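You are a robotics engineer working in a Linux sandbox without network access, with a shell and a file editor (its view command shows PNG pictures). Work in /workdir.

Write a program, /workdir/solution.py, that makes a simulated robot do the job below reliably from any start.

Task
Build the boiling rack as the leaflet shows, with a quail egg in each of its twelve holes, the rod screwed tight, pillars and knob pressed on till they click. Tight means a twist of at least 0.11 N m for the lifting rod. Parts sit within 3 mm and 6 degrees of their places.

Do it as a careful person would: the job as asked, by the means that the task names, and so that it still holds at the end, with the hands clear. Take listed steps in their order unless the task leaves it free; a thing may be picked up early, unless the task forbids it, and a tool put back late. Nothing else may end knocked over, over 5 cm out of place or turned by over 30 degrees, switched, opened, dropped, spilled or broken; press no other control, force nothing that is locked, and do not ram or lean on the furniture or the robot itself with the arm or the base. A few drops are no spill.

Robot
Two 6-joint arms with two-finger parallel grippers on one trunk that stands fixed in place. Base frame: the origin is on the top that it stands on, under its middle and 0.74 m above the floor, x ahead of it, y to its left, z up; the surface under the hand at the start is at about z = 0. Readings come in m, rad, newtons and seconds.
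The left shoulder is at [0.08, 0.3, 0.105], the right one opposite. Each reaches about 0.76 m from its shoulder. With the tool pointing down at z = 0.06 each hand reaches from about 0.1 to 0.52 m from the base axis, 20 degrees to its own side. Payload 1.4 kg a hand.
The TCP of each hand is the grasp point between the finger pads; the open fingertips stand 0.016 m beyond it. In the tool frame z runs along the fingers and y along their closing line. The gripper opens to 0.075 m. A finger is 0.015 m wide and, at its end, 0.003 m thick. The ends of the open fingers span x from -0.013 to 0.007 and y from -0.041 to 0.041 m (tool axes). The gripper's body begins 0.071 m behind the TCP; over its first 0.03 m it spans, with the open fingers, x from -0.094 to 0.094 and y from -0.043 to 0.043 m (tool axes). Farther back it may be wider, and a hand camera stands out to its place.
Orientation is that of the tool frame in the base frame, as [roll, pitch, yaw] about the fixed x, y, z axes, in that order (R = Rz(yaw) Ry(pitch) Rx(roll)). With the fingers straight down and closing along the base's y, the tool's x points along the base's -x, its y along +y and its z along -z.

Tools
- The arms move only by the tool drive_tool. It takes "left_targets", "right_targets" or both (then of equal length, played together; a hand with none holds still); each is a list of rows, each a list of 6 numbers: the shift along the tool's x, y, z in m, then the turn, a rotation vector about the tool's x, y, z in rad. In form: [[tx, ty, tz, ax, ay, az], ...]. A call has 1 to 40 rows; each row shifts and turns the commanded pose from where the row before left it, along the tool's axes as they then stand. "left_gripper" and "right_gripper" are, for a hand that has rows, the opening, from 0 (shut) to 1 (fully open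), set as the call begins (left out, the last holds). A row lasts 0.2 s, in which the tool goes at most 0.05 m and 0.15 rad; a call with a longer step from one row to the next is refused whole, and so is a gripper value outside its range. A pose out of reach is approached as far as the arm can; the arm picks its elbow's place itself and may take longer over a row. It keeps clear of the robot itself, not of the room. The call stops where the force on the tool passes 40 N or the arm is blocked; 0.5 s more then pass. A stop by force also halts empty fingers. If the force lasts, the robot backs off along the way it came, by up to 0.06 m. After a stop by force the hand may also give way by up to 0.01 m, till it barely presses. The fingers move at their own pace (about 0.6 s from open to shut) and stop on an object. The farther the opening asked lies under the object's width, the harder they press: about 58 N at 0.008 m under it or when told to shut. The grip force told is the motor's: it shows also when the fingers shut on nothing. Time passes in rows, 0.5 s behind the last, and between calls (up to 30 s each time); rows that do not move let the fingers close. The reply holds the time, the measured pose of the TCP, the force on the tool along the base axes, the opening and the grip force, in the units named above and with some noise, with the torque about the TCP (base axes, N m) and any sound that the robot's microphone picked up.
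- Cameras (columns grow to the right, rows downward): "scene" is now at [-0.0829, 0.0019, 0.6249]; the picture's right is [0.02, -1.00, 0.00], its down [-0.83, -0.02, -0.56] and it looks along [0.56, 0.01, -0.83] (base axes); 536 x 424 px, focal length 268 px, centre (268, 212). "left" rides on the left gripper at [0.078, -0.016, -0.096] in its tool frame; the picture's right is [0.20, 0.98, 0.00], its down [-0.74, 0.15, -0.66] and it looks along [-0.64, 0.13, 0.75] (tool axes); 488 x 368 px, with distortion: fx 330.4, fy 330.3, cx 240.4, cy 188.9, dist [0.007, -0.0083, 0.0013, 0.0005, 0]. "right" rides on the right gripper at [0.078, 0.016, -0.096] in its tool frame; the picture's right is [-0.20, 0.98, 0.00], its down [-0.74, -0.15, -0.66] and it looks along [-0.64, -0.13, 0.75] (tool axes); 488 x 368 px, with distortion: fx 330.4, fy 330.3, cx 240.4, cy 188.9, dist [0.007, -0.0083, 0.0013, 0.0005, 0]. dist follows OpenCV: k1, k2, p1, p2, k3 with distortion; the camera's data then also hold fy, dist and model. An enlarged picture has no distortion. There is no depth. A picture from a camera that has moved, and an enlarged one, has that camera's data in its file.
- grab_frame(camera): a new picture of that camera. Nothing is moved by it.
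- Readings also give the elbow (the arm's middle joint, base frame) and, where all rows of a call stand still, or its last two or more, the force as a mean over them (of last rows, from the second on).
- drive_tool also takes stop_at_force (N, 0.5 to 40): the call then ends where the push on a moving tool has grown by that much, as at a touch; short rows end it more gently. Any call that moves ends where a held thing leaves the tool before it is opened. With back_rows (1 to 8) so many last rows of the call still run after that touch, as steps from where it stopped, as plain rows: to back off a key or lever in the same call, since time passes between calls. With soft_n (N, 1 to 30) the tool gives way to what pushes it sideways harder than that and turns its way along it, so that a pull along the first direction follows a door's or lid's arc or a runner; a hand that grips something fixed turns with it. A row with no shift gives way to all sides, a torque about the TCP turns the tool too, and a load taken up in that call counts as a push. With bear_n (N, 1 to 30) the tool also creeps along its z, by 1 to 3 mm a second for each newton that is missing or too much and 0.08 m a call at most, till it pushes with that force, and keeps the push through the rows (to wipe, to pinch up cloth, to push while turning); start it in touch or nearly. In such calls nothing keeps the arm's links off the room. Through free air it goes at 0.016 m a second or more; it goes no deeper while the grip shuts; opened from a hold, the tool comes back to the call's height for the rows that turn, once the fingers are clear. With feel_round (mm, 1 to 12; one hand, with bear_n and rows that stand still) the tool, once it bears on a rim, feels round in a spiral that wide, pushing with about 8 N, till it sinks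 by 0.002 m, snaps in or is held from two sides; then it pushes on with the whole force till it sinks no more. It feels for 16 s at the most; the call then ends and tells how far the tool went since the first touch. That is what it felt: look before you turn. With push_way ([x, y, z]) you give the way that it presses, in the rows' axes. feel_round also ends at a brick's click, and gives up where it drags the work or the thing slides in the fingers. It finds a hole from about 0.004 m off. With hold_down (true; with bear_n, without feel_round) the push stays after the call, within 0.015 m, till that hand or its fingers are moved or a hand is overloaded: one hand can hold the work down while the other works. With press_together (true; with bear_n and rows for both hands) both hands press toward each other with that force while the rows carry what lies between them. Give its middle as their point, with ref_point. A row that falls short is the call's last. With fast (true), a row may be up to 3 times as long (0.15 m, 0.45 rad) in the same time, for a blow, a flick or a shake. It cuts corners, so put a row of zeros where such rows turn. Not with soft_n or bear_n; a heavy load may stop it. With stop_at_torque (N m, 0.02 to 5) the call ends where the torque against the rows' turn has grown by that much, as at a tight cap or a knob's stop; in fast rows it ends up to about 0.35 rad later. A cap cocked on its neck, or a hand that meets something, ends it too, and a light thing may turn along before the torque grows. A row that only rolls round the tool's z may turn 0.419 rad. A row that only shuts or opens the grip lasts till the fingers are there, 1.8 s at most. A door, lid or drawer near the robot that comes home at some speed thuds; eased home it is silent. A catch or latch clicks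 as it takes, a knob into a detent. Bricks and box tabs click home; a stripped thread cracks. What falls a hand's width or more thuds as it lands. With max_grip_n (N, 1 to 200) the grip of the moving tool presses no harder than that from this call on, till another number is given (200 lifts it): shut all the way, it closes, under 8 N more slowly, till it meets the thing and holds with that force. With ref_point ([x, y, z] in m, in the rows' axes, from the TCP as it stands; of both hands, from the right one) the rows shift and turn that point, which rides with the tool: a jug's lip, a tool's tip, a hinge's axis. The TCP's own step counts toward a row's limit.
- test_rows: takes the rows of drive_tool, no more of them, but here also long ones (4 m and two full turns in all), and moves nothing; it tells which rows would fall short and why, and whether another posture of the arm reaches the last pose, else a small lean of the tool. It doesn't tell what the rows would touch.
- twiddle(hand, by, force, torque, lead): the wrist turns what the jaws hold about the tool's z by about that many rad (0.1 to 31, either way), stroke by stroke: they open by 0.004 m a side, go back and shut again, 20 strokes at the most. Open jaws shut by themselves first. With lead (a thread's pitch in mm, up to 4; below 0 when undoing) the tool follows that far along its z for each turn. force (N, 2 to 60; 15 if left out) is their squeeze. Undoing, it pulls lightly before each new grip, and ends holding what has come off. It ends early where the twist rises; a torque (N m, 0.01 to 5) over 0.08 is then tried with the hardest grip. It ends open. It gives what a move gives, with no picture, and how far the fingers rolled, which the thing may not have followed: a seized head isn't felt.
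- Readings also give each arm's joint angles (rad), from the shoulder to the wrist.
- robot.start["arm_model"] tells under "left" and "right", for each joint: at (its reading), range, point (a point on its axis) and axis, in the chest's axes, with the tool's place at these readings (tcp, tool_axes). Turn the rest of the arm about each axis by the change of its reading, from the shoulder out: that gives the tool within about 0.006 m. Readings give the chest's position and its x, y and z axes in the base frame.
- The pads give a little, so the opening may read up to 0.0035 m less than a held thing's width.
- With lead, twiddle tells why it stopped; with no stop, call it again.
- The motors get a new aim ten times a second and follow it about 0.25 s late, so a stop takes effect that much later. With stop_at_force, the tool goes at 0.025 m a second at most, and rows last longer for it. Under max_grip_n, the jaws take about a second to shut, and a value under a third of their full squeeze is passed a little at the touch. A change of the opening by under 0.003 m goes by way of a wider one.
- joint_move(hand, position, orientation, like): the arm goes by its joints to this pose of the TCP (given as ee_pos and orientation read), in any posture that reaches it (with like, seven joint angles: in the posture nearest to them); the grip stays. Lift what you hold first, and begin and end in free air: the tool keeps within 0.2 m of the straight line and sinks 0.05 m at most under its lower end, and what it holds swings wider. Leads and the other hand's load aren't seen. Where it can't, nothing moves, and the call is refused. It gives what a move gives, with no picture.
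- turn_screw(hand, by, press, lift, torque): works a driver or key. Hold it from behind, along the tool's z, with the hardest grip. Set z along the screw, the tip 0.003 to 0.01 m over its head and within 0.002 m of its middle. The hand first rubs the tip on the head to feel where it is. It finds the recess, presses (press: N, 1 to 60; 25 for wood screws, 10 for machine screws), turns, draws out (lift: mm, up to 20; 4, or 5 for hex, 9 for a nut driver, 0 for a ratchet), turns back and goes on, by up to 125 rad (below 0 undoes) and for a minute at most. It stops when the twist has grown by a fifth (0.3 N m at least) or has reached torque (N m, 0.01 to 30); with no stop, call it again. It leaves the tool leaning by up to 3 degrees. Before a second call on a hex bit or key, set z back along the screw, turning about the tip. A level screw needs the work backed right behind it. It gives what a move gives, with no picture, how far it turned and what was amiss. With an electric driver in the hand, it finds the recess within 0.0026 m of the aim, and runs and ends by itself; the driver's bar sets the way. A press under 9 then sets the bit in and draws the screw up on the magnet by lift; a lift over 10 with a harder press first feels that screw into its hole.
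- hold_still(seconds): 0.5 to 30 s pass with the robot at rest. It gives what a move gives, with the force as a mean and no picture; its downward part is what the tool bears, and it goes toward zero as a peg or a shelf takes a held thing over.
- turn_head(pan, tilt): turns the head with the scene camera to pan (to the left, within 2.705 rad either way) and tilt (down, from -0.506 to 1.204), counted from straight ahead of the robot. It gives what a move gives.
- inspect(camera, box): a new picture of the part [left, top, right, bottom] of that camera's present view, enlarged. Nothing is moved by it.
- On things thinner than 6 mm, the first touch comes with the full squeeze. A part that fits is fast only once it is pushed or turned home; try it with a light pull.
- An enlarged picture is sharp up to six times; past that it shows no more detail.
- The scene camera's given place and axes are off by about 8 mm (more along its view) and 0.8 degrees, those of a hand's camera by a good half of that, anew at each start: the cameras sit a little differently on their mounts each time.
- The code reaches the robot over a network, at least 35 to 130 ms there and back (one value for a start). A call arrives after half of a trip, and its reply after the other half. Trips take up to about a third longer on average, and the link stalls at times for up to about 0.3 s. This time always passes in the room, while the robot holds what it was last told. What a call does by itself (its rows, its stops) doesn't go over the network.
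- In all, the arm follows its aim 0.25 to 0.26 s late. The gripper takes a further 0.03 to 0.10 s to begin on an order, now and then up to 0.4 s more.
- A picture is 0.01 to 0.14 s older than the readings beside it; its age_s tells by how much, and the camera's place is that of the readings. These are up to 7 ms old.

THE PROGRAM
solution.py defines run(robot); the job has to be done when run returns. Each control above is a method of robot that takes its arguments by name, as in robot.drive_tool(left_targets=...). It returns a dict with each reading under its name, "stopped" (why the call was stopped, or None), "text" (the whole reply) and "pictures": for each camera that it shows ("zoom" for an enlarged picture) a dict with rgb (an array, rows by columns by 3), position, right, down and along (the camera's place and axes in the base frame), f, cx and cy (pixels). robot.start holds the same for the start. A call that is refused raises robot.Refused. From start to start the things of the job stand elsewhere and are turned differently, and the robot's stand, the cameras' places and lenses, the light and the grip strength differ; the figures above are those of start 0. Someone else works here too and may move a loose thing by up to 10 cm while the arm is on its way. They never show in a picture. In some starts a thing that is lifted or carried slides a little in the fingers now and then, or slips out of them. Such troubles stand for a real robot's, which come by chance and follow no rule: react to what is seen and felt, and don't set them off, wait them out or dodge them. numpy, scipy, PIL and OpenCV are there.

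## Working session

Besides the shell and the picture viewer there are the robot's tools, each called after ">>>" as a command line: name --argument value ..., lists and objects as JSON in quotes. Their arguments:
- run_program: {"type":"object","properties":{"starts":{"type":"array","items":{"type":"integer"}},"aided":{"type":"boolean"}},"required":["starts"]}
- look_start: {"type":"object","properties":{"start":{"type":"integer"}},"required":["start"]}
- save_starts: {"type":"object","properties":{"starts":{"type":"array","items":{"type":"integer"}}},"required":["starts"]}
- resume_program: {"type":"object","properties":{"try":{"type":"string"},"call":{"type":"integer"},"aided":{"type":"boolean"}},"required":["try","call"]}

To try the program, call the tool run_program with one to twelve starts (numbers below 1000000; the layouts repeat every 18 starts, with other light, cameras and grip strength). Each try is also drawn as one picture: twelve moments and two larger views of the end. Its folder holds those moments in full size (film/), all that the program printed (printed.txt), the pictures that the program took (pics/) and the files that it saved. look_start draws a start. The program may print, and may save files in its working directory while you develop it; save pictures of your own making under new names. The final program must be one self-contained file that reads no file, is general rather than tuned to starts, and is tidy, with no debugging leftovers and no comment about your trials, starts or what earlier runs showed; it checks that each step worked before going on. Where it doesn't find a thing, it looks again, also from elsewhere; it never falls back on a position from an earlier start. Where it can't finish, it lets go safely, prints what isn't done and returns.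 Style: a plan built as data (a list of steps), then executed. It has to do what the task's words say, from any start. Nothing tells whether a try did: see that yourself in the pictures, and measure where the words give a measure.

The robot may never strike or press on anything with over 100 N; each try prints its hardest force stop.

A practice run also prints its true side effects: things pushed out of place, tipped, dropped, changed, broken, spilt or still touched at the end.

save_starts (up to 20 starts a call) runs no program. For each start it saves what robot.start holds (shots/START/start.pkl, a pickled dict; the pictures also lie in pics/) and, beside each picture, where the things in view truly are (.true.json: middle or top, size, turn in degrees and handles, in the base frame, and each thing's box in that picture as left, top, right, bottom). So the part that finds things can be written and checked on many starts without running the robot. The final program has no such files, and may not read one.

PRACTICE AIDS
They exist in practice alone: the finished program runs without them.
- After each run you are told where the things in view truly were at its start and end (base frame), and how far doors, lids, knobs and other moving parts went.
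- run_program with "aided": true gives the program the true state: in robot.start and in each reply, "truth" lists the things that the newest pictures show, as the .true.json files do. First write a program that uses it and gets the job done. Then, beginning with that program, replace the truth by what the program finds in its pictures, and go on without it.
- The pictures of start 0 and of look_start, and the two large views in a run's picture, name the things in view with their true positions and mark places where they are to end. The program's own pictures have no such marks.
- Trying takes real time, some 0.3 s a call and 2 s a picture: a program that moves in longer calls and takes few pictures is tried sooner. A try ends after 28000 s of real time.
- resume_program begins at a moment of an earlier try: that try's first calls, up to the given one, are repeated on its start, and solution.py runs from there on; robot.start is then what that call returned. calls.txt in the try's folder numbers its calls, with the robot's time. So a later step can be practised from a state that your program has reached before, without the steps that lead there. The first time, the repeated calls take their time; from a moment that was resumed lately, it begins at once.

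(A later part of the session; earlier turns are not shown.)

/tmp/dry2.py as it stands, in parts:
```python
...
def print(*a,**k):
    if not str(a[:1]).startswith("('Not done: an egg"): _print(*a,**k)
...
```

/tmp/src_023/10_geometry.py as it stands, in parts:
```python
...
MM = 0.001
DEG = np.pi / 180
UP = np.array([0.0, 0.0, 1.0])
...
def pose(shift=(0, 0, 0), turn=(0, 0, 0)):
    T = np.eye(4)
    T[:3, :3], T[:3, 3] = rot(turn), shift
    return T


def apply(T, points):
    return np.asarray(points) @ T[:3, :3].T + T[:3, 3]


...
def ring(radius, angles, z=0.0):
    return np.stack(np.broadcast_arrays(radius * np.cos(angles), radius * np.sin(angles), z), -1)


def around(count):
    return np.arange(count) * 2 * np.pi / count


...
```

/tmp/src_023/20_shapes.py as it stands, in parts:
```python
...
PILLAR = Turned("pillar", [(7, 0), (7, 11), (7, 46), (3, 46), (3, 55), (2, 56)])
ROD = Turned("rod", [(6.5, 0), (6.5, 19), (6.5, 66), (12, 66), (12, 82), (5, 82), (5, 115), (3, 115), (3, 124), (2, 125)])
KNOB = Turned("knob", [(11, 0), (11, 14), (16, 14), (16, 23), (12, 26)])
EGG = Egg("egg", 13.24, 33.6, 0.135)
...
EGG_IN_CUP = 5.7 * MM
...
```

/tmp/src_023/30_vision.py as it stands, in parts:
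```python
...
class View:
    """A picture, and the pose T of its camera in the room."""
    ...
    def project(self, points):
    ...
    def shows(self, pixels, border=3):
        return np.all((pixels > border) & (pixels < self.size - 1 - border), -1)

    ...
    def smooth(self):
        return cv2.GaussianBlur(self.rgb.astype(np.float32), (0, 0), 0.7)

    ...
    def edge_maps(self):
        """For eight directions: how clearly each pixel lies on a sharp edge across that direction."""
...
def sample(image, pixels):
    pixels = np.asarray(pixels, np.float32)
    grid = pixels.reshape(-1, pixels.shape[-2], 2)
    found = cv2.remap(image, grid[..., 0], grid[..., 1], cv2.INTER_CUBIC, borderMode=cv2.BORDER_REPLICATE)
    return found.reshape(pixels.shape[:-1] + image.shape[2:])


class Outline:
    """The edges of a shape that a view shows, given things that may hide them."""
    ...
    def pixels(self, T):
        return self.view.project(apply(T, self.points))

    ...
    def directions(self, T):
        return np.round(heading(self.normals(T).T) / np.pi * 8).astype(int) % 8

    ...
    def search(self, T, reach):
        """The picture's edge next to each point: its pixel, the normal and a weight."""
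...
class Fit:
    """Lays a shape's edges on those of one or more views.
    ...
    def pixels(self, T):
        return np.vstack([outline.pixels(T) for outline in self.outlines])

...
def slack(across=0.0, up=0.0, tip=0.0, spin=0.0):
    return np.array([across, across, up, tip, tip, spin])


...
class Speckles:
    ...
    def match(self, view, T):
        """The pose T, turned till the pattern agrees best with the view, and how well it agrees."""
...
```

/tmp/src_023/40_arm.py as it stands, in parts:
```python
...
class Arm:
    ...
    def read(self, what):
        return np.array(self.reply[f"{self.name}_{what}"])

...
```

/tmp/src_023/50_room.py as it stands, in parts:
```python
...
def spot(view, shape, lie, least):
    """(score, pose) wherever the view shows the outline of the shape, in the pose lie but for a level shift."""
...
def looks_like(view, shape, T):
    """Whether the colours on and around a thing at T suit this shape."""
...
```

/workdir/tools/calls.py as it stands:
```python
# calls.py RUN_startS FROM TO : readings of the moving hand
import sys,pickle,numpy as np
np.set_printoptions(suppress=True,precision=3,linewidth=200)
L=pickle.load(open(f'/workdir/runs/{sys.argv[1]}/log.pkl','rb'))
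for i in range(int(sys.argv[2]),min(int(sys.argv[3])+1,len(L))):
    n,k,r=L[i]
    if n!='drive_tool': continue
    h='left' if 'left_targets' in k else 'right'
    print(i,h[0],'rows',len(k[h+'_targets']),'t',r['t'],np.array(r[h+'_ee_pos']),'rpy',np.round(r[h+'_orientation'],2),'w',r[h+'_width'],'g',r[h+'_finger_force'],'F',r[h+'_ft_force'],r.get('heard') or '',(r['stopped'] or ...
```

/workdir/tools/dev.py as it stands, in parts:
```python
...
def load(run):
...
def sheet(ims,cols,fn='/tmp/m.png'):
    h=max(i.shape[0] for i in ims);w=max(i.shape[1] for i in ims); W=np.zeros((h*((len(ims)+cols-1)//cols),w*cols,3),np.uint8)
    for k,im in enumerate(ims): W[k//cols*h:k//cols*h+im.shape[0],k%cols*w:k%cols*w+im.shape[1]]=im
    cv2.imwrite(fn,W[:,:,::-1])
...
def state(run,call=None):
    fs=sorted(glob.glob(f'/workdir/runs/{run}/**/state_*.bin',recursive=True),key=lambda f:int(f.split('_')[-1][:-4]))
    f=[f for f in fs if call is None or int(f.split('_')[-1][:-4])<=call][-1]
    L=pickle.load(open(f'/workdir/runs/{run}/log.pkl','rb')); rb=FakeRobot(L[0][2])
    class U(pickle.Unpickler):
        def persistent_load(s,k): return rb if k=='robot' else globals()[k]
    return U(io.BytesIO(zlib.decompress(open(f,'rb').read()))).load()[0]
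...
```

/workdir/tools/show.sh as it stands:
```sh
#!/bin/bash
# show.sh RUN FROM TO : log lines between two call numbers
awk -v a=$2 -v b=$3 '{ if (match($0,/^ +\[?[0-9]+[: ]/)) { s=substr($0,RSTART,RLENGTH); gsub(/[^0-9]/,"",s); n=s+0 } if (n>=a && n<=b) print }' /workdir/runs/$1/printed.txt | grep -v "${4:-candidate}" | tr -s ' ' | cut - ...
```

View /tmp/m.png

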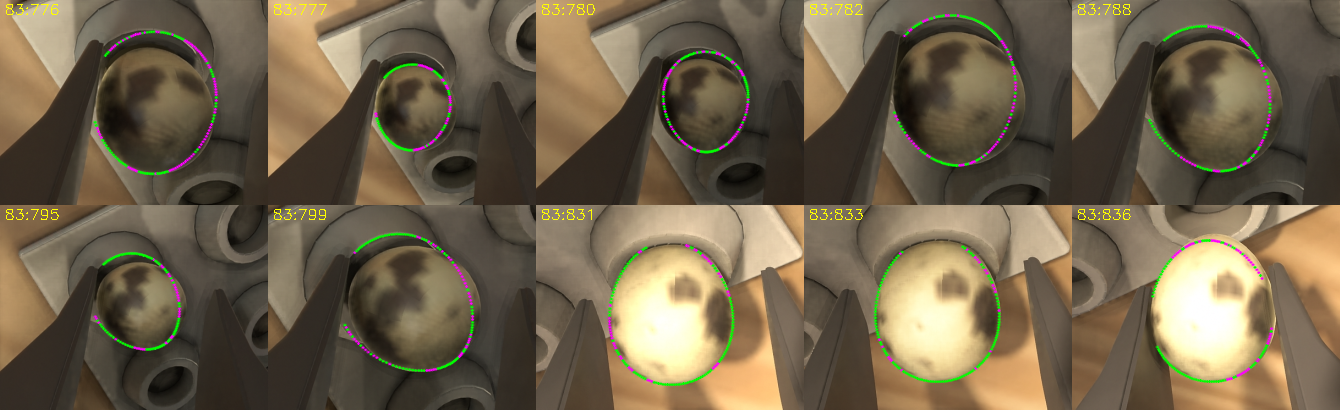

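```bash
cd /workdir && export OMP_NUM_THREADS=1; grep "candidate egg" runs/023_start83/printed.txt | cut -c1-150 | head -30; grep "plan egg" runs/023_start83/printed.txt | cut -c1-120 | tail -12; cat tools/mosaic.py | head -40
```

```text
  19: candidate egg 0.0 161.513 [ 173.36 -161.74    5.7 ] score 0.635 share 0.918 56 agree 0.605
  20: candidate egg 0.0 154.069 [136.89 105.04   5.7 ] score 0.633 share 0.938 60 agree 0.69
  21: candidate egg 0.0 179.948 [ 222.06 -148.97    5.7 ] score 0.573 share 0.915 54 agree 0.614
  22: candidate egg 0.0 172.977 [ 160.59 -113.19    5.7 ] score 0.571 share 0.952 60 agree 0.534
  23: candidate egg 0.0 33.592 [118.01  58.6    5.7 ] score 0.545 share 0.877 57 agree 0.615
  24: candidate egg 0.0 179.835 [183.31  86.17   5.7 ] score 0.544 share 0.952 59 agree 0.637
  25: candidate egg 0.0 -175.338 [164.47  39.74   5.7 ] score 0.538 share 0.968 60 agree 0.621
  26: candidate egg 0.0 170.149 [ 234.69 -197.59    5.7 ] score 0.528 share 0.828 48 agree 0.553
  27: candidate egg 0.0 169.397 [ 209.03 -100.56    5.7 ] score 0.521 share 0.883 53 agree 0.534
  28: candidate egg 0.0 149.715 [ 186.25 -210.04    5.7 ] score 0.475 share 0.85 51 agree 0.55
  29: candidate egg 0.0 131.895 [202.13 132.56   5.7 ] score 0.459 share 0.885 54 agree 0.584
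  35: candidate egg 90.0 31.876 [162.   175.67  13.24] score 0.365 share 0.422 27 agree 0.106
  36: candidate egg 90.0 -153.487 [143.97 320.29  13.24] score 0.361 share 0.485 32 agree 0.251
  37: candidate egg 90.0 -110.994 [183.28 200.72  13.24] score 0.347 share 0.508 32 agree 0.178
  38: candidate egg 90.0 2.157 [ 28.92 376.67  13.24] score 0.338 share 0.233 17 agree 0.206
  39: candidate egg 90.0 82.865 [285.44 550.27  13.24] score 0.326 share 0.367 22 agree 0.156
  40: candidate egg 90.0 31.967 [144.2  142.82  13.24] score 0.316 share 0.569 37 agree 0.38
  41: candidate egg 90.0 15.252 [273.33 563.98  13.24] score 0.315 share 0.417 25 agree 0.119
  42: candidate egg 90.0 -100.504 [ 601.87 -283.93   13.24] score 0.314 share 0.478 22 agree 0.151
  43: candidate egg 90.0 171.222 [609.06  36.71  13.24] score 0.31 share 0.587 27 agree 0.226
  44: candidate egg 90.0 -169.735 [ 62.14 376.49  13.24] score 0.309 share 0.211 15 agree 0.234
  45: candidate egg 90.0 -27.935 [135.84 154.29  13.24] score 0.306 share 0.621 41 agree 0.281
  46: candidate egg 90.0 32.468 [111.77 301.53  13.24] score 0.303 share 0.5 34 agree 0.226
  822: candidate egg 0.0 -55.226 [162.04 135.67   5.7 ] score 0.598 share 0.672 43 agree 0.565
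  714: plan egg [0.16 0.15 0.01] 4.862 right [  0. 105.] [ 0.22 -0.03  0.01]
  714: plan egg [ 0.16 -0.11  0.02] 2.174 right [60.  6.] [ 0.35 -0.02  0.06]
  738: plan egg [0.16 0.15 0.01] 28.848 left [ 0. 48.] [ 0.39 -0.1   0.06]
  738: plan egg [0.16 0.15 0.01] 4.851 left [180. -90.] [0.25 0.05 0.01]
  738: plan egg [0.16 0.15 0.01] 5.27 right [  0. 105.] [ 0.3  -0.15  0.01]
  738: plan egg [0.16 0.15 0.01] 4.862 right [  0. 105.] [ 0.22 -0.03  0.01]
  738: plan egg [0.12 0.06 0.02] 2.179 right [90.  0.] [ 0.39 -0.1   0.06]
  768: plan egg [0.16 0.15 0.01] 28.648 left [ 0. 48.] [ 0.35 -0.07  0.06]
  768: plan egg [0.16 0.15 0.01] 4.851 left [180. -90.] [0.25 0.05 0.01]
  768: plan egg [0.16 0.15 0.01] 5.27 right [  0. 105.] [ 0.3  -0.15  0.01]
  768: plan egg [0.16 0.15 0.01] 4.862 right [  0. 105.] [ 0.22 -0.03  0.01]
  823: plan egg [0.16 0.14 0.02] 2.896 right [45. 18.] [ 0.35 -0.07  0.06]
class Mosaic:
    """answers grab_frame / inspect of the scene camera from saved 6x tiles"""
    class Refused(Exception): pass
    def __init__(s,start):
        run=os.path.basename(glob.glob(f'/workdir/runs/01[78]_start{start}')[0])
        s.L,s.P=load(run); s.start=s.L[0][2]; s.wide=w=s.P[0]; s.n=0; s.truth=s.start['truth']
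        s.big=cv2.resize(w['rgb'],None,fx=6,fy=6,interpolation=cv2.INTER_CUBIC)
        for p in s.P[1:37]:
            k=6*w['f']/p['f']; M=np.array([[k,0,6*w['cx']-0.5-k*(p['cx']-0.5)],[0,k,6*w['cy']-0.5-k*(p['cy']-0.5)]])
            cv2.warpAffine(p['rgb'],M,s.big.shape[1::-1],s.big,cv2.INTER_CUBIC,cv2.BORDER_TRANSPARENT)
    def grab_frame(s,camera): return {'pictures':{'scene':s.wide}}
    def inspect(s,camera,box):
        s.n+=1; w=s.wide; l,t,r,b=box; l,t=max(l,0),max(t,0); r,b=min(r,536),min(b,424); k=min(536/(r-l),424/(b-t))
        im=cv2.resize(s.big[6*t:6*b,6*l:6*r],None,fx=k/6,fy=k/6,interpolation=cv2.INTER_AREA)
        if k<5: im=cv2.GaussianBlur(im,(0,0),0.5)
        return {'pictures':{'zoom':{**w,'rgb':im,'f':w['f']*k,'cx':(w['cx']-l)*k,'cy':(w['cy']-t)*k}}}
```

```bash
cd /workdir && export OMP_NUM_THREADS=1; cat > /tmp/a.py <<'E'
exec(open('/workdir/tools/dev.py').read())
run=sys.argv[1]
L,P=load(run); room=state(run,200)
ims=[]
for p in P:
    if p['cam']=='scene' and p['zoom'] and 8<p['call']<19:
        v=View('scene',p,room.wide.T)
        for sc,T in spot(v,EGG,pose(UP*EGG_IN_CUP),0.25):
            if norm(T[:2,3]-[0.17,0.12])<0.06:
                body = np.vstack([ring(part * EGG.radius, around(12), 0.6*EGG.height) for part in (0.3, 0.55, 0.75)])
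                c=np.percentile(sample(v.smooth, v.project(apply(T, body))), 68, axis=0); cup = np.median(sample(v.smooth, v.project(apply(T, ring(18 * MM, around(24))))),axis=0)
                if sc>0.35 or norm(T[:2,3]-[0.155,0.151])<0.01: print(p['call'],round(sc,2),T[:3,3],looks_like(v,EGG,T),c,cup,round(v.wood_blueness,2))
        if v.shows(v.project(np.array([.155,.151,.02]))): ims.append(v.rgb)
sheet(ims[:2],2)
E
python3 /tmp/a.py 023_start83
```

```text
11 0.44 [0.201 0.131 0.006] True [251.223 234.605 178.954] [115.291 103.361  87.104] 0.5
11 0.52 [0.184 0.086 0.006] True [205.578 171.087 114.195] [93.267 82.122 68.793] 0.5
11 0.49 [0.156 0.151 0.006] False [252.13  250.985 233.866] [169.051 144.953 106.62 ] 0.5
12 0.46 [0.201 0.131 0.006] True [251.198 234.977 179.698] [117.654 103.888  87.187] 0.52
12 0.54 [0.183 0.086 0.006] True [207.837 172.14  115.949] [90.081 81.786 65.948] 0.52
12 0.56 [0.156 0.151 0.006] False [252.228 250.721 229.532] [150.644 128.887 106.031] 0.52
12 0.28 [0.145 0.149 0.006] True [251.3   249.921 216.161] [169.152 152.168 128.167] 0.52
12 0.63 [0.137 0.105 0.006] True [247.802 233.098 185.236] [105.417  91.861  76.66 ] 0.52
14 0.5 [0.184 0.086 0.006] True [201.475 171.1   114.895] [94.693 86.    72.438] 0.53
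14 0.36 [0.137 0.105 0.006] True [249.88  238.397 195.83 ] [165.139 147.401 116.491] 0.53
15 0.54 [0.183 0.086 0.006] True [205.124 170.981 115.637] [88.429 78.465 63.505] 0.53
15 0.63 [0.137 0.105 0.006] True [246.807 232.026 183.941] [109.18   96.717  80.333] 0.53
```

View /tmp/m.png

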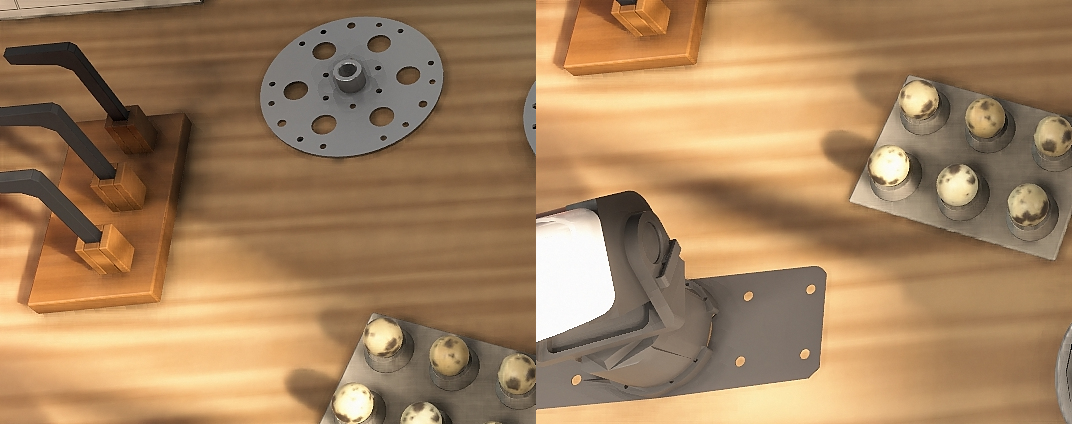

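```bash
cd /workdir && export OMP_NUM_THREADS=1; echo 74; tools/show.sh 023_start74 446 480 "candidate" 130 | grep -v "see rod" ; python3 tools/calls.py 023_start74 452 476 | cut -c1-110| sed -n '1~2p'; echo 88; tools/show.sh 023_start88 160 300 "candidate|REFOUND" 150; echo 77; tools/show.sh 023_start77 480 484 "candidate|REFOUND" 150; grep -E "candidate rod|plan rod" runs/023_start77/printed.txt | awk '$(NF-3)>0.55 || /plan/' | cut -c1-150
```

```text
74
 446: rod left 5.26 lag -5.562 slop 5.678
 449: MOUNTED rod None
Done: set the rod through the hub
 449: saved None
 449: stroke left [ 75. 6. 225.]
 454: pick error [-2.57 9.24 13.86]
 456: pick error [-2.89 9.76 14.45]
 458: pick error [-3.02 10. 15.01]
 460: pick error [-2.79 10.22 15.18]
 462: pick error [-3.35 10.56 16.23]
 464: pick error [-3.7 10.86 17. ]
 466: pick error [-3.87 11.24 17.45]
 468: pick error [-4.24 11.58 18.04]
 470: pick error [-4.55 12.18 18.3 ]
 473: wider 0.928 0.693 [-1.54 -1.46 15.82 -0. -0. -0. ]
 473: pick error [-5.06 12.69 18.87]
 475: pick error [ 2.25 -3.48 -16. ]
 477: pick error [ 3.54 -4.41 -13.22]
Trouble in the step 'screw the rod tight': the fingers can't be centred on the rod
453 l rows 3 t 542.3 [0.366 0.039 0.119] rpy [-3.13  0.1  -1.89] w 0.0425 g 0.1 F [-4.7, 3.3, -1.0]  
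457 l rows 2 t 545.3 [0.366 0.04  0.12 ] rpy [-3.04  0.07 -1.88] w 0.0425 g 0.2 F [3.1, -1.3, 4.8]  
461 l rows 2 t 548.2 [0.364 0.041 0.12 ] rpy [-2.93  0.03 -1.88] w 0.0421 g 0.1 F [0.1, -0.3, 8.9]  
465 l rows 2 t 551.1 [0.363 0.043 0.12 ] rpy [-2.84 -0.02 -1.87] w 0.0421 g 0.1 F [-0.8, 1.4, 13.4]  
469 l rows 2 t 554.1 [0.362 0.043 0.12 ] rpy [-2.75 -0.06 -1.89] w 0.0421 g 0.0 F [-4.0, 4.3, 17.8]  
474 l rows 2 t 558.0 [0.362 0.044 0.084] rpy [-2.72 -0.08 -1.88] w 0.0428 g 2.2 F [1.0, 0.4, 5.3]  
88
 160: set in [-0.29 -0.42 -3.88] turn [-0.22 0.12 0. ] lag 1.058 slop 3.504
 161: press [0.5 0.8 0.1] 3.206
 162: press [0.4 0.4 1.6] 6.275
 [163 drive_tool] heard: snap
 163: press [-1.3 1. 7.1] 10.055
 164: PRESSED True
 166: MOUNTED pillar None
 166: plan pillar [0.43 0.5 0.03] 4.361 left [60. 0.] [0.13 0.09 0.01]
 170: wider 0.409 0.384 [-1.17 -2.11 -8.13 0. -0. -0. ]
 170: see pillar share 0.313 92 agree 0.096 off [ -8.15 1.31 -27.75 -0. -0. 0. ] pinch [ 1.38 10.29 93.96]
Trouble in the step 'press the three pillars onto the base': the pillar isn't where it should be
 178: REFOUND base [ 0.19 -0.55 0. 0. 0. 0.13]
 182: REFOUND upper tier [-0.36 -0.21 0. 0. 0. -0.02]
 196: candidate egg 0.0 -135.271 [242.33 281.69 5.7 ] score 0.584 share 0.909 40 agree 0.526
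 197: candidate egg 0.0 -144.367 [266.68 172.44 5.7 ] score 0.575 share 0.915 43 agree 0.557
 198: candidate egg 0.0 155.03 [ 348.6 -195.12 5.7 ] score 0.564 share 0.973 36 agree 0.618
 199: candidate egg 0.0 119.827 [ 299.9 -246.52 5.7 ] score 0.555 share 0.9 36 agree 0.524
 200: candidate egg 0.0 -156.605 [230.24 233.23 5.7 ] score 0.544 share 0.898 44 agree 0.595
 201: candidate egg 0.0 -172.849 [218.22 184.71 5.7 ] score 0.54 share 0.84 42 agree 0.584
 202: candidate egg 0.0 176.976 [ 349.97 -245.3 5.7 ] score 0.517 share 0.861 31 agree 0.488
 203: candidate egg 0.0 -69.019 [278.7 221.08 5.7 ] score 0.509 share 0.837 36 agree 0.431
 204: candidate egg 0.0 -176.171 [ 298.32 -196.62 5.7 ] score 0.488 share 0.829 34 agree 0.628
 205: candidate egg 0.0 165.116 [ 296.98 -146.42 5.7 ] score 0.486 share 0.881 37 agree 0.576
 206: candidate egg 0.0 116.295 [ 346.93 -145.01 5.7 ] score 0.482 share 0.921 35 agree 0.546
 207: candidate egg 0.0 159.143 [290.81 269.62 5.7 ] score 0.479 share 0.9 36 agree 0.513
 208: candidate knob 0.0 109.14 [ 442.85 -262.02 -0. ] score 0.545 share 0.878 129 agree 0.56
 209: candidate rod 0.047 123.949 [ 497.32 -176.6 8. ] score 0.363 share 0.918 212 agree 0.451
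 210: candidate pillar 0.0 136.617 [374.25 498.66 -0. ] score 0.403 share 0.641 82 agree 0.353
 211: candidate pillar 0.0 134.83 [315.06 499.82 -0. ] score 0.377 share 0.586 78 agree 0.357
 212: candidate pillar 0.0 132.348 [390.02 515.3 0. ] score 0.364 share 0.532 66 agree 0.33
 213: candidate pillar 0.0 131.836 [444.55 508.08 0. ] score 0.356 share 0.631 77 agree 0.342
 214: candidate pillar 0.0 131.479 [434.73 498.88 -0. ] score 0.355 share 0.672 82 agree 0.34
 215: candidate pillar 0.0 -21.87 [402.42 528.21 0. ] score 0.342 share 0.476 59 agree 0.313
 216: candidate pillar 0.0 140.671 [332.81 521.31 0. ] score 0.332 share 0.564 75 agree 0.322
 217: candidate pillar 0.0 131.769 [334.82 523.84 0. ] score 0.326 share 0.564 75 agree 0.289
 218: candidate pillar 0.0 -143.446 [ 587.3 -206.59 -0. ] score 0.322 share 0.629 22 agree 0.497
 218: plan pillar [0.43 0.5 0.03] 3.812 left [30. 0.] [0.13 0.09 0.01]
 221: wider 0.619 0.743 [-4.98 -3.47 1.25 0. 0. -0. ]
 221: see pillar share 0.476 127 agree 0.268 off [-11.66 -15.88 -2.88 -0. -0. -0. ] pinch [22.42 -4.03 68. ]
 224: wider 0.846 0.514 [-8.14 -9.22 6.47 0. 0. 0. ]
 224: see pillar share 0.535 205 agree 0.311 off [ 6.24 7.63 -3.62 -0. -0. -0. ] pinch [-12.29 4.12 12.62]
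 224: pick error [-11.29 4.12 0.12]
 227: wider 0.786 0.535 [17.09 -2.49 16.15 0. 0. 0. ]
 227: see pillar share 0.502 205 agree 0.283 off [-7.21 -0.49 -1.14 -0. -0. -0. ] pinch [ 6.23 3.97 17.47]
 227: pick error [7.23 3.97 4.97]
 230: wider 0.585 0.845 [-3.22 -4.28 -8.74 0. 0. -0. ]
 230: see pillar share 0.537 167 agree 0.308 off [-11.51 -6.67 -4.04 -0. -0. -0. ] pinch [11.71 -0.81 12.11]
 230: pick error [12.71 -0.81 -0.39]
 233: wider 0.652 0.744 [-0.54 -0.31 8.33 0. 0. -0. ]
 233: see pillar share 0.412 165 agree 0.24 off [ 4.92 -0.92 2.55 -0. -0. 0. ] pinch [-3.94 -3.77 9.26]
 233: pick error [-2.94 -3.77 -3.24]
 236: wider 0.794 0.843 [-0.12 -0.13 0.28 0. 0. 0. ]
 236: see pillar share 0.523 203 agree 0.271 off [ 0.06 2.44 -6.26 -0. -0. -0. ] pinch [-1.79 1.08 22.81]
 236: pick error [-0.79 1.08 10.31]
 239: wider 0.719 0.768 [ 3.09 2.58 -6.11 0. 0. -0. ]
 239: see pillar share 0.472 187 agree 0.247 off [-0.47 0.41 -0.26 -0. -0. 0. ] pinch [-0.46 0.99 14.33]
 239: pick error [0.54 0.99 1.83]
 240: gripped 0.0 41.3
Trouble in the step 'press the three pillars onto the base': the pillar isn't in the hand
 252: REFOUND base [-0.03 0.02 0. 0. 0. 0. ]
 256: REFOUND upper tier [-0. -0. 0. 0. 0. 0.]
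 270: candidate egg 0.0 -136.124 [242.34 281.69 5.7 ] score 0.579 share 0.909 40 agree 0.537
 271: candidate egg 0.0 -144.245 [266.68 172.44 5.7 ] score 0.579 share 0.915 43 agree 0.558
 272: candidate egg 0.0 154.103 [ 348.61 -195.12 5.7 ] score 0.566 share 0.973 36 agree 0.621
 273: candidate egg 0.0 115.447 [ 299.91 -246.52 5.7 ] score 0.549 share 0.9 36 agree 0.526
 274: candidate egg 0.0 -159.473 [230.24 233.23 5.7 ] score 0.54 share 0.939 46 agree 0.595
 275: candidate egg 0.0 -173.716 [218.23 184.7 5.7 ] score 0.535 share 0.82 41 agree 0.573
 276: candidate egg 0.0 176.566 [ 349.96 -245.3 5.7 ] score 0.52 share 0.861 31 agree 0.487
 277: candidate egg 0.0 -70.197 [278.71 221.08 5.7 ] score 0.51 share 0.837 36 agree 0.428
 278: candidate egg 0.0 -174.759 [ 298.33 -196.62 5.7 ] score 0.496 share 0.805 33 agree 0.629
 279: candidate egg 0.0 117.364 [ 346.94 -145. 5.7 ] score 0.486 share 0.895 34 agree 0.534
 280: candidate egg 0.0 177.246 [ 297.02 -146.4 5.7 ] score 0.484 share 0.905 38 agree 0.547
 281: candidate egg 0.0 155.849 [290.82 269.63 5.7 ] score 0.483 share 0.875 35 agree 0.518
 282: candidate knob 0.0 104.263 [ 442.85 -262.02 -0. ] score 0.538 share 0.878 129 agree 0.568
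 283: candidate rod 0.036 117.472 [ 497.32 -176.59 8. ] score 0.365 share 0.918 212 agree 0.451
 284: candidate pillar 0.0 132.311 [371.86 497.59 -0. ] score 0.389 share 0.624 83 agree 0.367
 285: candidate pillar 0.0 136.252 [384.81 511.51 -0. ] score 0.381 share 0.548 68 agree 0.331
 286: candidate pillar 0.0 136.515 [312.19 498.63 -0. ] score 0.368 share 0.493 68 agree 0.336
 287: candidate pillar 0.0 132.399 [432.35 497.22 -0. ] score 0.361 share 0.585 72 agree 0.321
 288: candidate pillar 0.0 129.416 [447.87 512.13 0. ] score 0.342 share 0.577 71 agree 0.328
 289: candidate pillar 0.0 139.072 [330.31 521.07 0. ] score 0.341 share 0.519 69 agree 0.323
 290: candidate pillar 0.0 62.164 [399.59 527.45 0. ] score 0.338 share 0.411 51 agree 0.31
 291: candidate pillar 0.0 -138.466 [ 587.21 -206.55 -0. ] score 0.323 share 0.778 28 agree 0.504
 292: candidate pillar 0.0 -12.577 [272.59 707.85 -0. ] score 0.27 share 0.387 53 agree 0.229
 292: plan pillar [0.37 0.5 0.03] 3.521 left [300. -16.] [0.13 0.09 0.01]
 295: wider 0.655 0.503 [-33.63 1.01 -6.94 0. -0. 0. ]
 295: see pillar share 0.506 173 agree 0.149 off [ 8.1 -3.52 22.28 -0. 0. -0. ] pinch [-33.9 2.15 72.83]
 298: wider 0.612 0.63 [ 2.9 -0.69 8.47 0. -0. 0. ]
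 298: see pillar share 0.445 153 agree 0.168 off [ 3.74 1.28 4.34 -0. 0. -0. ] pinch [-37.86 -3.35 60.72]
Trouble in the step 'press the three pillars onto the base': the pillar isn't where it should be
77
 480: head sees base 0.951 117 [-0.01 0. 0. -0. -0. -0.01]
 480: TIER [ 0.02 -0.17 -0.78] [-0.18 0.01 0.36]
 482: MOUNTED upper tier None
Done: lay the upper tier on the pillars
 482: saved None
 482: plan rod [0.56 0.39 0.01] inf
 482: plan rod [0.56 0.39 0.01] inf
 482: plan rod [0.56 0.39 0.01] inf
 482: plan rod [0.56 0.39 0.01] inf
Trouble in the step 'set the rod through the hub': no hand can take the rod to its place
  40: candidate rod 0.531 24.11 [333.87 125.37   8.  ] score 0.218 share 0.589 199 agree 0.248
  482: plan rod [0.56 0.39 0.01] inf
  482: plan rod [0.56 0.39 0.01] inf
  482: plan rod [0.56 0.39 0.01] inf
  482: plan rod [0.56 0.39 0.01] inf
  518: candidate rod 0.072 -176.813 [334.76 125.74   8.  ] score 0.219 share 0.562 194 agree 0.259
  598: candidate rod 0.01 149.234 [ 494.87 -552.6     8.  ] score 0.391 share 0.92 242 agree 0.451
  599: plan rod [ 0.49 -0.55  0.07] 2.841 right [330.  24.] [ 0.34 -0.25  0.02]
```

```bash
cd /workdir && export OMP_NUM_THREADS=1; cat > tools/cands.py <<'E'
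# all survey candidates of some runs, labelled by the truth
exec(open('/workdir/tools/dev.py').read())
import re
out=[]
SH={'egg':EGG,'pillar':PILLAR,'rod':ROD,'knob':KNOB}; NM={'egg':'quail egg','pillar':'rack pillar','rod':'lifting rod','knob':'rack knob'}
for d in sorted(glob.glob('runs/02[1-9]_*')):
    run=os.path.basename(d)
    try: L,P=load(run); room=state(run,400)
    except Exception as e: print(run,e); continue
    pics={p['call']:p for p in P}
    seen=[t for l in L for t in l[2].get('truth') or []]
    truth={k:np.unique(np.array([t['centre'] for t in seen if NM[k] in t['name']]).reshape(-1,3),axis=0) for k in SH}
    for line in open(d+'/printed.txt'):
        m=re.match(r'\s*(\d+): candidate (\w+) (\S+) (\S+) \[(.*)\] score (\S+) share (\S+) (\d+) agree (\S+)',line)
        if not m or pics[int(m[1])]['cam']!='scene': continue
        shape=SH[m[2]]; tl,hd=float(m[3])*DEG,float(m[4])*DEG; T=pose(np.array(m[5].split(),float)*MM,UP*hd)@pose(turn=[0,tl,0])
        mid=apply(T,UP*shape.height/2); tr=truth[m[2]]
        ok=bool(len(tr) and ((norm((tr-mid)[:,:2],axis=1)<0.028)&(abs(tr[:,2]-mid[2])<(0.005 if shape is EGG else 0.012))).any())
        merit=float(m[7])+float(m[9])
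        if merit>0.8 and int(m[8])>20:
            p={k:v for k,v in pics[int(m[1])].items() if k not in('read','truth')}
            out.append(dict(run=run,call=int(m[1]),kind=m[2],T=T,score=float(m[6]),share=float(m[7]),count=int(m[8]),merit=merit,ok=ok,pic=p,cam=room.wide.T,fallen=tl>1))
pickle.dump(out,open('/tmp/cands.pkl','wb'))
for k in SH:
  for f in (False,True):
    for ok in (True,False):
        m=sorted(c['merit'] for c in out if c['kind']==k and c['fallen']==f and c['ok']==ok and c['count']>(20 if k=='egg' else 45))
        if m: print(k,'fallen' if f else 'standing',ok,len(m),np.round(m[:12] if ok else m[-12:],2))
E
python3 tools/cands.py
```

```text
egg standing True 772 [0.85 0.95 1.14 1.18 1.18 1.2  1.2  1.22 1.22 1.22 1.22 1.22]
egg fallen False 3 [0.81 0.9  0.95]
pillar standing True 91 [1.1  1.11 1.12 1.12 1.16 1.16 1.18 1.18 1.19 1.19 1.2  1.2 ]
pillar standing False 74 [1.32 1.32 1.33 1.34 1.34 1.36 1.36 1.37 1.38 1.38 1.41 1.42]
pillar fallen True 4 [1.05 1.05 1.07 1.08]
pillar fallen False 20 [0.95 0.98 0.99 1.   1.02 1.04 1.06 1.1  1.19 1.24 1.25 1.4 ]
rod standing True 1 [1.37]
rod standing False 64 [1.4  1.4  1.4  1.41 1.41 1.41 1.41 1.41 1.41 1.41 1.41 1.42]
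rod fallen False 1 [0.85]
knob standing True 26 [1.28 1.4  1.41 1.42 1.42 1.43 1.44 1.44 1.44 1.44 1.44 1.46]
knob standing False 45 [1.52 1.52 1.52 1.52 1.52 1.52 1.53 1.54 1.54 1.54 1.55 1.55]
knob fallen False 12 [1.39 1.4  1.41 1.41 1.41 1.42 1.42 1.42 1.42 1.42 1.43 1.44]
```

```bash
cd /workdir && export OMP_NUM_THREADS=1; cat > /tmp/a.py <<'E'
exec(open('/workdir/tools/dev.py').read())
import re
C=pickle.load(open('/tmp/cands.pkl','rb'))
C=[c for c in C if c['kind']!='egg' and c['count']>45 and (0.93 if not c['fallen'] else 0.84)<c['merit']<1.19]
print(len(C))
C.sort(key=lambda c:-c['merit']); ims=[]
SH={'egg':EGG,'pillar':PILLAR,'rod':ROD,'knob':KNOB}
for c in C[:70]:
    v=View('scene',c['pic'],c['cam']); sh=SH[c['kind']]; T=c['T']
    o=Outline(v,sh,T); u=o.pixels(T); m=(u.min(0)+u.max(0))/2; h=(u.max(0)-u.min(0)).max()/2+14; s=65/h
    im=cv2.warpAffine(v.rgb,np.array([[s,0,65-s*m[0]],[0,s,65-s*m[1]]]),(130,130),flags=cv2.INTER_AREA)
    for p in ((u-m)*s+65)[::3]: im[tuple(np.clip(p.round().astype(int)[::-1],0,129))]=(0,255,0)
    body = np.vstack([ring(part * sh.radius, around(12), 0.75*sh.height) for part in (0.3, 0.55, 0.75)])
    red=np.percentile(sample(v.smooth, v.project(apply(T, body))), 68, axis=0)[0]; w=np.median(v.smooth[...,0][v.wood>0])
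    cv2.putText(im,f"{c['merit']:.2f} {red/w:.2f}",(2,12),0,0.42,(255,255,0),1); cv2.putText(im,c['run'][9:],(2,126),0,0.42,(255,255,0),1); ims.append(im)
sheet(ims,11)
E
python3 /tmp/a.py
```

```text
41
```

View /tmp/m.png

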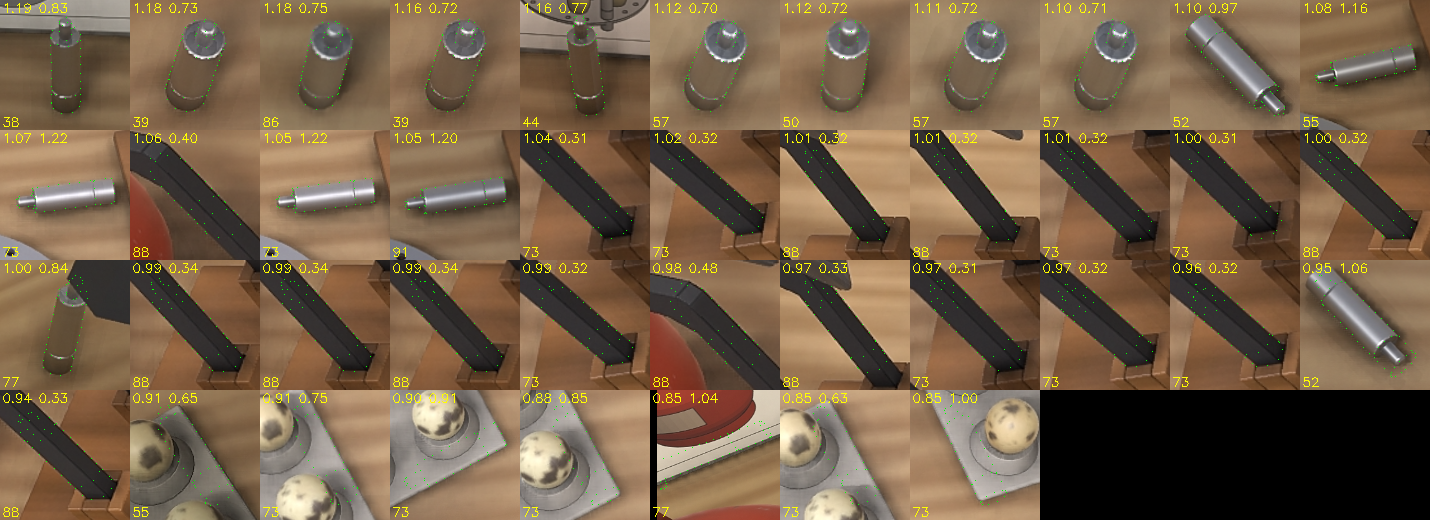

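```bash
cd /workdir && export OMP_NUM_THREADS=1; cat > /tmp/a.py <<'E'
exec(open('/workdir/tools/dev.py').read())
C=pickle.load(open('/tmp/cands.pkl','rb'))
C=[c for c in C if c['kind'] in('pillar','rod') and c['count']>45]
SH={'egg':EGG,'pillar':PILLAR,'rod':ROD,'knob':KNOB}; R=[]
for c in C:
    v=View('scene',c['pic'],c['cam']); sh=SH[c['kind']]; T=c['T']
    body = np.vstack([ring(part * sh.radius, around(12), 0.75*sh.height) for part in (0.3, 0.55, 0.75)])
    red=np.percentile(sample(v.smooth, v.project(apply(T, body))), 68, axis=0)[0]; w=np.percentile(np.r_[v.smooth[...,0][v.wood>0],100],[50,25])
    f=Fit([v],sh,T,slack(0.2*MM),reach=0.5*MM); o=f.outlines[0]; cross=abs(o.ways[:,2])<0.5
    at=np.clip(np.round(o.pixels(f.T)).astype(int),0,v.size-1); e=v.edge_maps[o.directions(f.T),at[:,1],at[:,0]]
    true=(c['merit']>0.945 and red/w[0]>0.55)
    R.append((c['kind'],c['fallen'],true,c['merit'],red/w[0],red/w[1],f.matched[cross].mean()+e[cross].mean()))
for k in ('pillar','rod'):
  for f in (0,1):
    for t in (1,0):
        A=np.array([r[3:] for r in R if r[:3]==(k,f,t)])
        if len(A): print(k,'fallen',f,'true',t,len(A),*[np.round(np.sort(A[:,i])[:4] if t else np.sort(A[:,i])[-4:],2) for i in range(4)])
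A=np.array([r[3:] for r in R if not r[2] and r[3]>0.93]); print(np.sort(A[:,2]))
E
python3 /tmp/a.py
```

```text
pillar fallen 0 true 1 126 [1.   1.1  1.11 1.12] [0.69 0.7  0.7  0.7 ] [0.73 0.75 0.75 0.75] [0.83 1.05 1.05 1.07]
pillar fallen 0 true 0 39 [1.   1.01 1.01 1.01] [0.35 0.36 0.36 0.36] [0.47 0.47 0.48 0.5 ] [0.55 0.55 0.62 0.64]
pillar fallen 1 true 1 10 [0.95 1.05 1.05 1.07] [0.79 0.88 0.9  0.96] [0.9  1.01 1.02 1.04] [0.78 0.83 0.85 0.86]
pillar fallen 1 true 0 14 [1.   1.02 1.04 1.06] [0.91 0.93 0.96 1.  ] [0.99 1.01 1.03 1.08] [0.61 0.67 0.69 0.72]
rod fallen 0 true 1 63 [1.26 1.29 1.29 1.3 ] [0.77 0.77 0.77 0.77] [0.85 0.85 0.85 0.86] [1.2  1.22 1.22 1.22]
rod fallen 0 true 0 2 [0.82 0.84] [0.48 0.48] [0.63 0.65] [0.49 0.52]
rod fallen 1 true 0 1 [0.85] [1.04] [1.21] [0.22]
[0.401 0.404 0.406 0.407 0.42  0.422 0.422 0.426 0.434 0.434 0.437 0.438 0.439 0.443 0.445 0.447 0.514 0.613]
```

```bash
cd /workdir && export OMP_NUM_THREADS=1; sed -i 's/f.matched\[cross\].mean()+e\[cross\].mean()/f.matched[cross].mean()/' /tmp/a.py; python3 /tmp/a.py | head -7| awk '{print $1,$3,$5,$(NF-4),$(NF-3),$(NF-2),$(NF-1),$NF}'; cat > /tmp/b.py <<'E'
import re,glob,numpy as np,collections
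D=collections.defaultdict(list)
for f in sorted(glob.glob('/workdir/runs/02[23]_*/printed.txt')):
    first=False
    for l in open(f):
        if re.search(r': (plan|stroke) ',l): first=True
        m=re.match(r'\s*(\d+): see (.*) share (\S+) (\d+) agree (\S+)',l)
        if m: D[m[2],first].append((round(float(m[3])+float(m[5]),2),f.split('/')[3][1:].replace('_start','/')+':'+m[1])); first=False
for k in sorted(D): print(k,len(D[k]),np.median([x[0] for x in D[k]]),' '.join(f'{a}@{b}' for a,b in sorted(D[k])[:12]))
E
python3 /tmp/b.py; tools/show.sh 023_start74 449 456 "" 170;  tools/show.sh 023_start89 870 940 "line up" 140 | head -50; python3 tools/pic.py 4 0.6 023 74:451 74:452 74:454 74:456
```

```text
pillar 0 1 0.75] [0.53 0.67 0.71 0.71]
pillar 0 0 ] [0.46 0.46 0.53 0.55]
pillar 1 1 1.04] [0.6 0.63 0.63 0.64]
pillar 1 0 1.08] [0.53 0.54 0.57 0.63]
rod 0 1 0.86] [0.81 0.81 0.82 0.83]
rod 0 0 0.48] [0.63 0.65] [0.42 0.42]
rod 1 0 1 [0.85] [1.04] [1.21] [0.33]
('egg', False) 1620 1.43 0.92@23/83:780 0.98@23/83:837 1.02@23/83:782 1.02@23/83:788 1.02@23/89:782 1.04@22/60:296 1.04@22/68:340 1.04@22/68:879 1.04@23/83:777 1.05@22/60:735 1.05@22/70:423 1.06@22/68:889
('egg', True) 271 1.53 1.01@23/83:771 1.1@22/63:212 1.14@23/62:279 1.22@23/87:694 1.22@23/89:828 1.25@22/80:653 1.25@22/86:244 1.26@23/87:624 1.28@23/91:810 1.29@23/83:716 1.3@22/62:638 1.3@23/57:743
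('knob', False) 127 1.31 0.9@23/74:820 1.01@23/72:814 1.03@23/77:926 1.04@22/66:744 1.04@23/72:810 1.05@22/66:746 1.06@23/72:812 1.06@23/74:823 1.06@23/77:928 1.07@23/77:930 1.08@22/68:954 1.08@23/57:870
('knob', True) 25 1.37 0.47@22/62:730 1.1@23/74:817 1.2@23/72:808 1.22@22/66:742 1.26@23/77:922 1.28@22/68:952 1.28@23/82:774 1.29@23/57:864 1.31@23/89:855 1.33@23/62:763 1.34@22/86:903 1.37@22/63:780
('pillar', False) 429 1.17 0.61@23/88:298 0.63@22/70:274 0.65@23/88:233 0.66@23/89:107 0.7@22/70:268 0.71@22/70:277 0.71@23/89:116 0.72@23/88:239 0.75@23/89:113 0.77@22/70:271 0.78@23/88:227 0.78@23/89:155
('pillar', True) 88 1.065 0.0@22/57:387 0.0@22/57:433 0.01@22/57:243 0.03@22/57:337 0.05@22/57:289 0.25@22/73:137 0.41@23/88:170 0.66@23/88:295 0.74@23/88:221 0.77@23/89:104 0.8@23/91:186 0.84@23/89:175
('rod', False) 626 1.29 0.93@23/74:473 1.03@22/63:534 1.03@23/77:719 1.04@22/80:600 1.05@22/67:483 1.06@22/67:494 1.07@22/63:468 1.09@23/89:686 1.1@23/87:523 1.11@22/80:579 1.13@22/60:643 1.13@22/63:637
('rod', True) 45 1.33 1.12@23/88:603 1.16@22/86:456 1.2@22/63:395 1.2@22/68:452 1.22@22/73:511 1.24@22/80:487 1.24@23/87:416 1.25@23/77:646 1.26@22/73:476 1.26@23/62:464 1.27@23/89:434 1.28@22/62:407
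('upper tier', False) 100 1.63 1.36@22/80:413 1.41@22/68:385 1.43@22/60:404 1.44@23/87:351 1.45@22/86:384 1.45@23/57:393 1.47@22/66:366 1.47@23/57:416 1.5@22/73:439 1.5@23/82:380 1.5@23/83:438 1.51@22/63:347
('upper tier', True) 25 1.69 0.19@22/62:341 0.21@22/60:360 1.65@22/58:352 1.65@22/68:370 1.67@22/60:395 1.68@22/80:406 1.68@22/86:375 1.68@23/57:384 1.68@23/88:536 1.69@22/66:359 1.69@22/67:341 1.69@22/73:432
 449: MOUNTED rod None
Done: set the rod through the hub
 449: saved None
 449: stroke left [ 75. 6. 225.]
 452: see rod share 0.883 181 agree 0.44 off [-0.9 2.45 0.16 -0. 0. 0. ] pinch [-3.81 11.45 40.92]
 454: see rod share 0.873 207 agree 0.513 off [-0.06 -0. 0.64 -0. 0. 0. ] pinch [-3.57 9.24 23.86]
 454: pick error [-2.57 9.24 13.86]
 456: see rod share 0.861 198 agree 0.502 off [ 0.42 0.67 -0.12 -0. -0. 0. ] pinch [-3.89 9.76 24.45]
 456: pick error [-2.89 9.76 14.45]
 873: set in [ 0.13 0.04 -8.71] turn [ 0.77 -0.1 0. ] lag 4.79 slop 5.315
 875: set in [ 0.42 0.06 -8.51] turn [0.6 0.49 0. ] lag 7.178 slop 5.333
 877: set in [ 0.6 0.11 -8.26] turn [0.54 0.56 0. ] lag 8.643 slop 5.334
 880: see knob share 0.88 351 agree 0.525 off [-0.02 0.01 -0.04 0.01 0.04 0. ] pinch [-0.63 0.32 8.15]
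 887: set in [ 0.22 -0.14 -8.77] turn [0.91 0.44 0. ] lag 4.227 slop 5.327
 889: set in [ 0.43 0.06 -8.43] turn [0.76 0.79 0. ] lag 7.203 slop 5.342
 891: set in [ 0.5 0.06 -8.23] turn [0.8 0.77 0. ] lag 8.982 slop 5.343
 894: see knob share 0.9 360 agree 0.527 off [ 0.01 0.01 0.03 0.05 -0.01 0. ] pinch [-0.61 0.33 8.13]
 901: set in [-0.13 -0.19 -8.95] turn [0.46 0.9 0. ] lag 5.447 slop 5.358
 903: set in [ 0.24 0.08 -8.7 ] turn [0.29 1.26 0. ] lag 7.244 slop 5.368
 905: set in [ 0.58 -0.09 -8.46] turn [0.26 1.64 0. ] lag 9.602 slop 5.376
 908: see knob share 0.877 349 agree 0.522 off [-0.04 0.01 -0.04 -0. 0.1 -0. ] pinch [-0.63 0.32 8.16]
 911: set in [-0.77 -2.27 -9.95] turn [-0.31 2.35 0. ] lag 6.068 slop 5.433
 913: set in [-1.26 -2.27 -9.98] turn [-0.65 2.89 0. ] lag 8.876 slop 5.471
 915: set in [ -1.34 -2.03 -10.11] turn [-1.49 3.8 0. ] lag 11.027 slop 5.517
 918: see knob share 0.895 357 agree 0.507 off [ 0.02 0.01 0.04 0.04 -0.03 0. ] pinch [-0.6 0.32 8.12]
 931: set in [-0.29 0.08 -9.23] turn [0.08 0.66 0. ] lag 5.891 slop 5.363
 933: set in [-0.06 0.11 -8.99] turn [-0.43 1.12 0. ] lag 8.25 slop 5.385
 935: set in [ 0.17 0.02 -8.74] turn [-0.27 1.22 0. ] lag 10.194 slop 5.382
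 938: see knob share 0.902 360 agree 0.519 off [-0.03 -0. -0.02 -0.01 0.06 -0. ] pinch [-0.62 0.32 8.14]
Trouble in the step 'press the knob onto the rod': the knob doesn't go into its place
```

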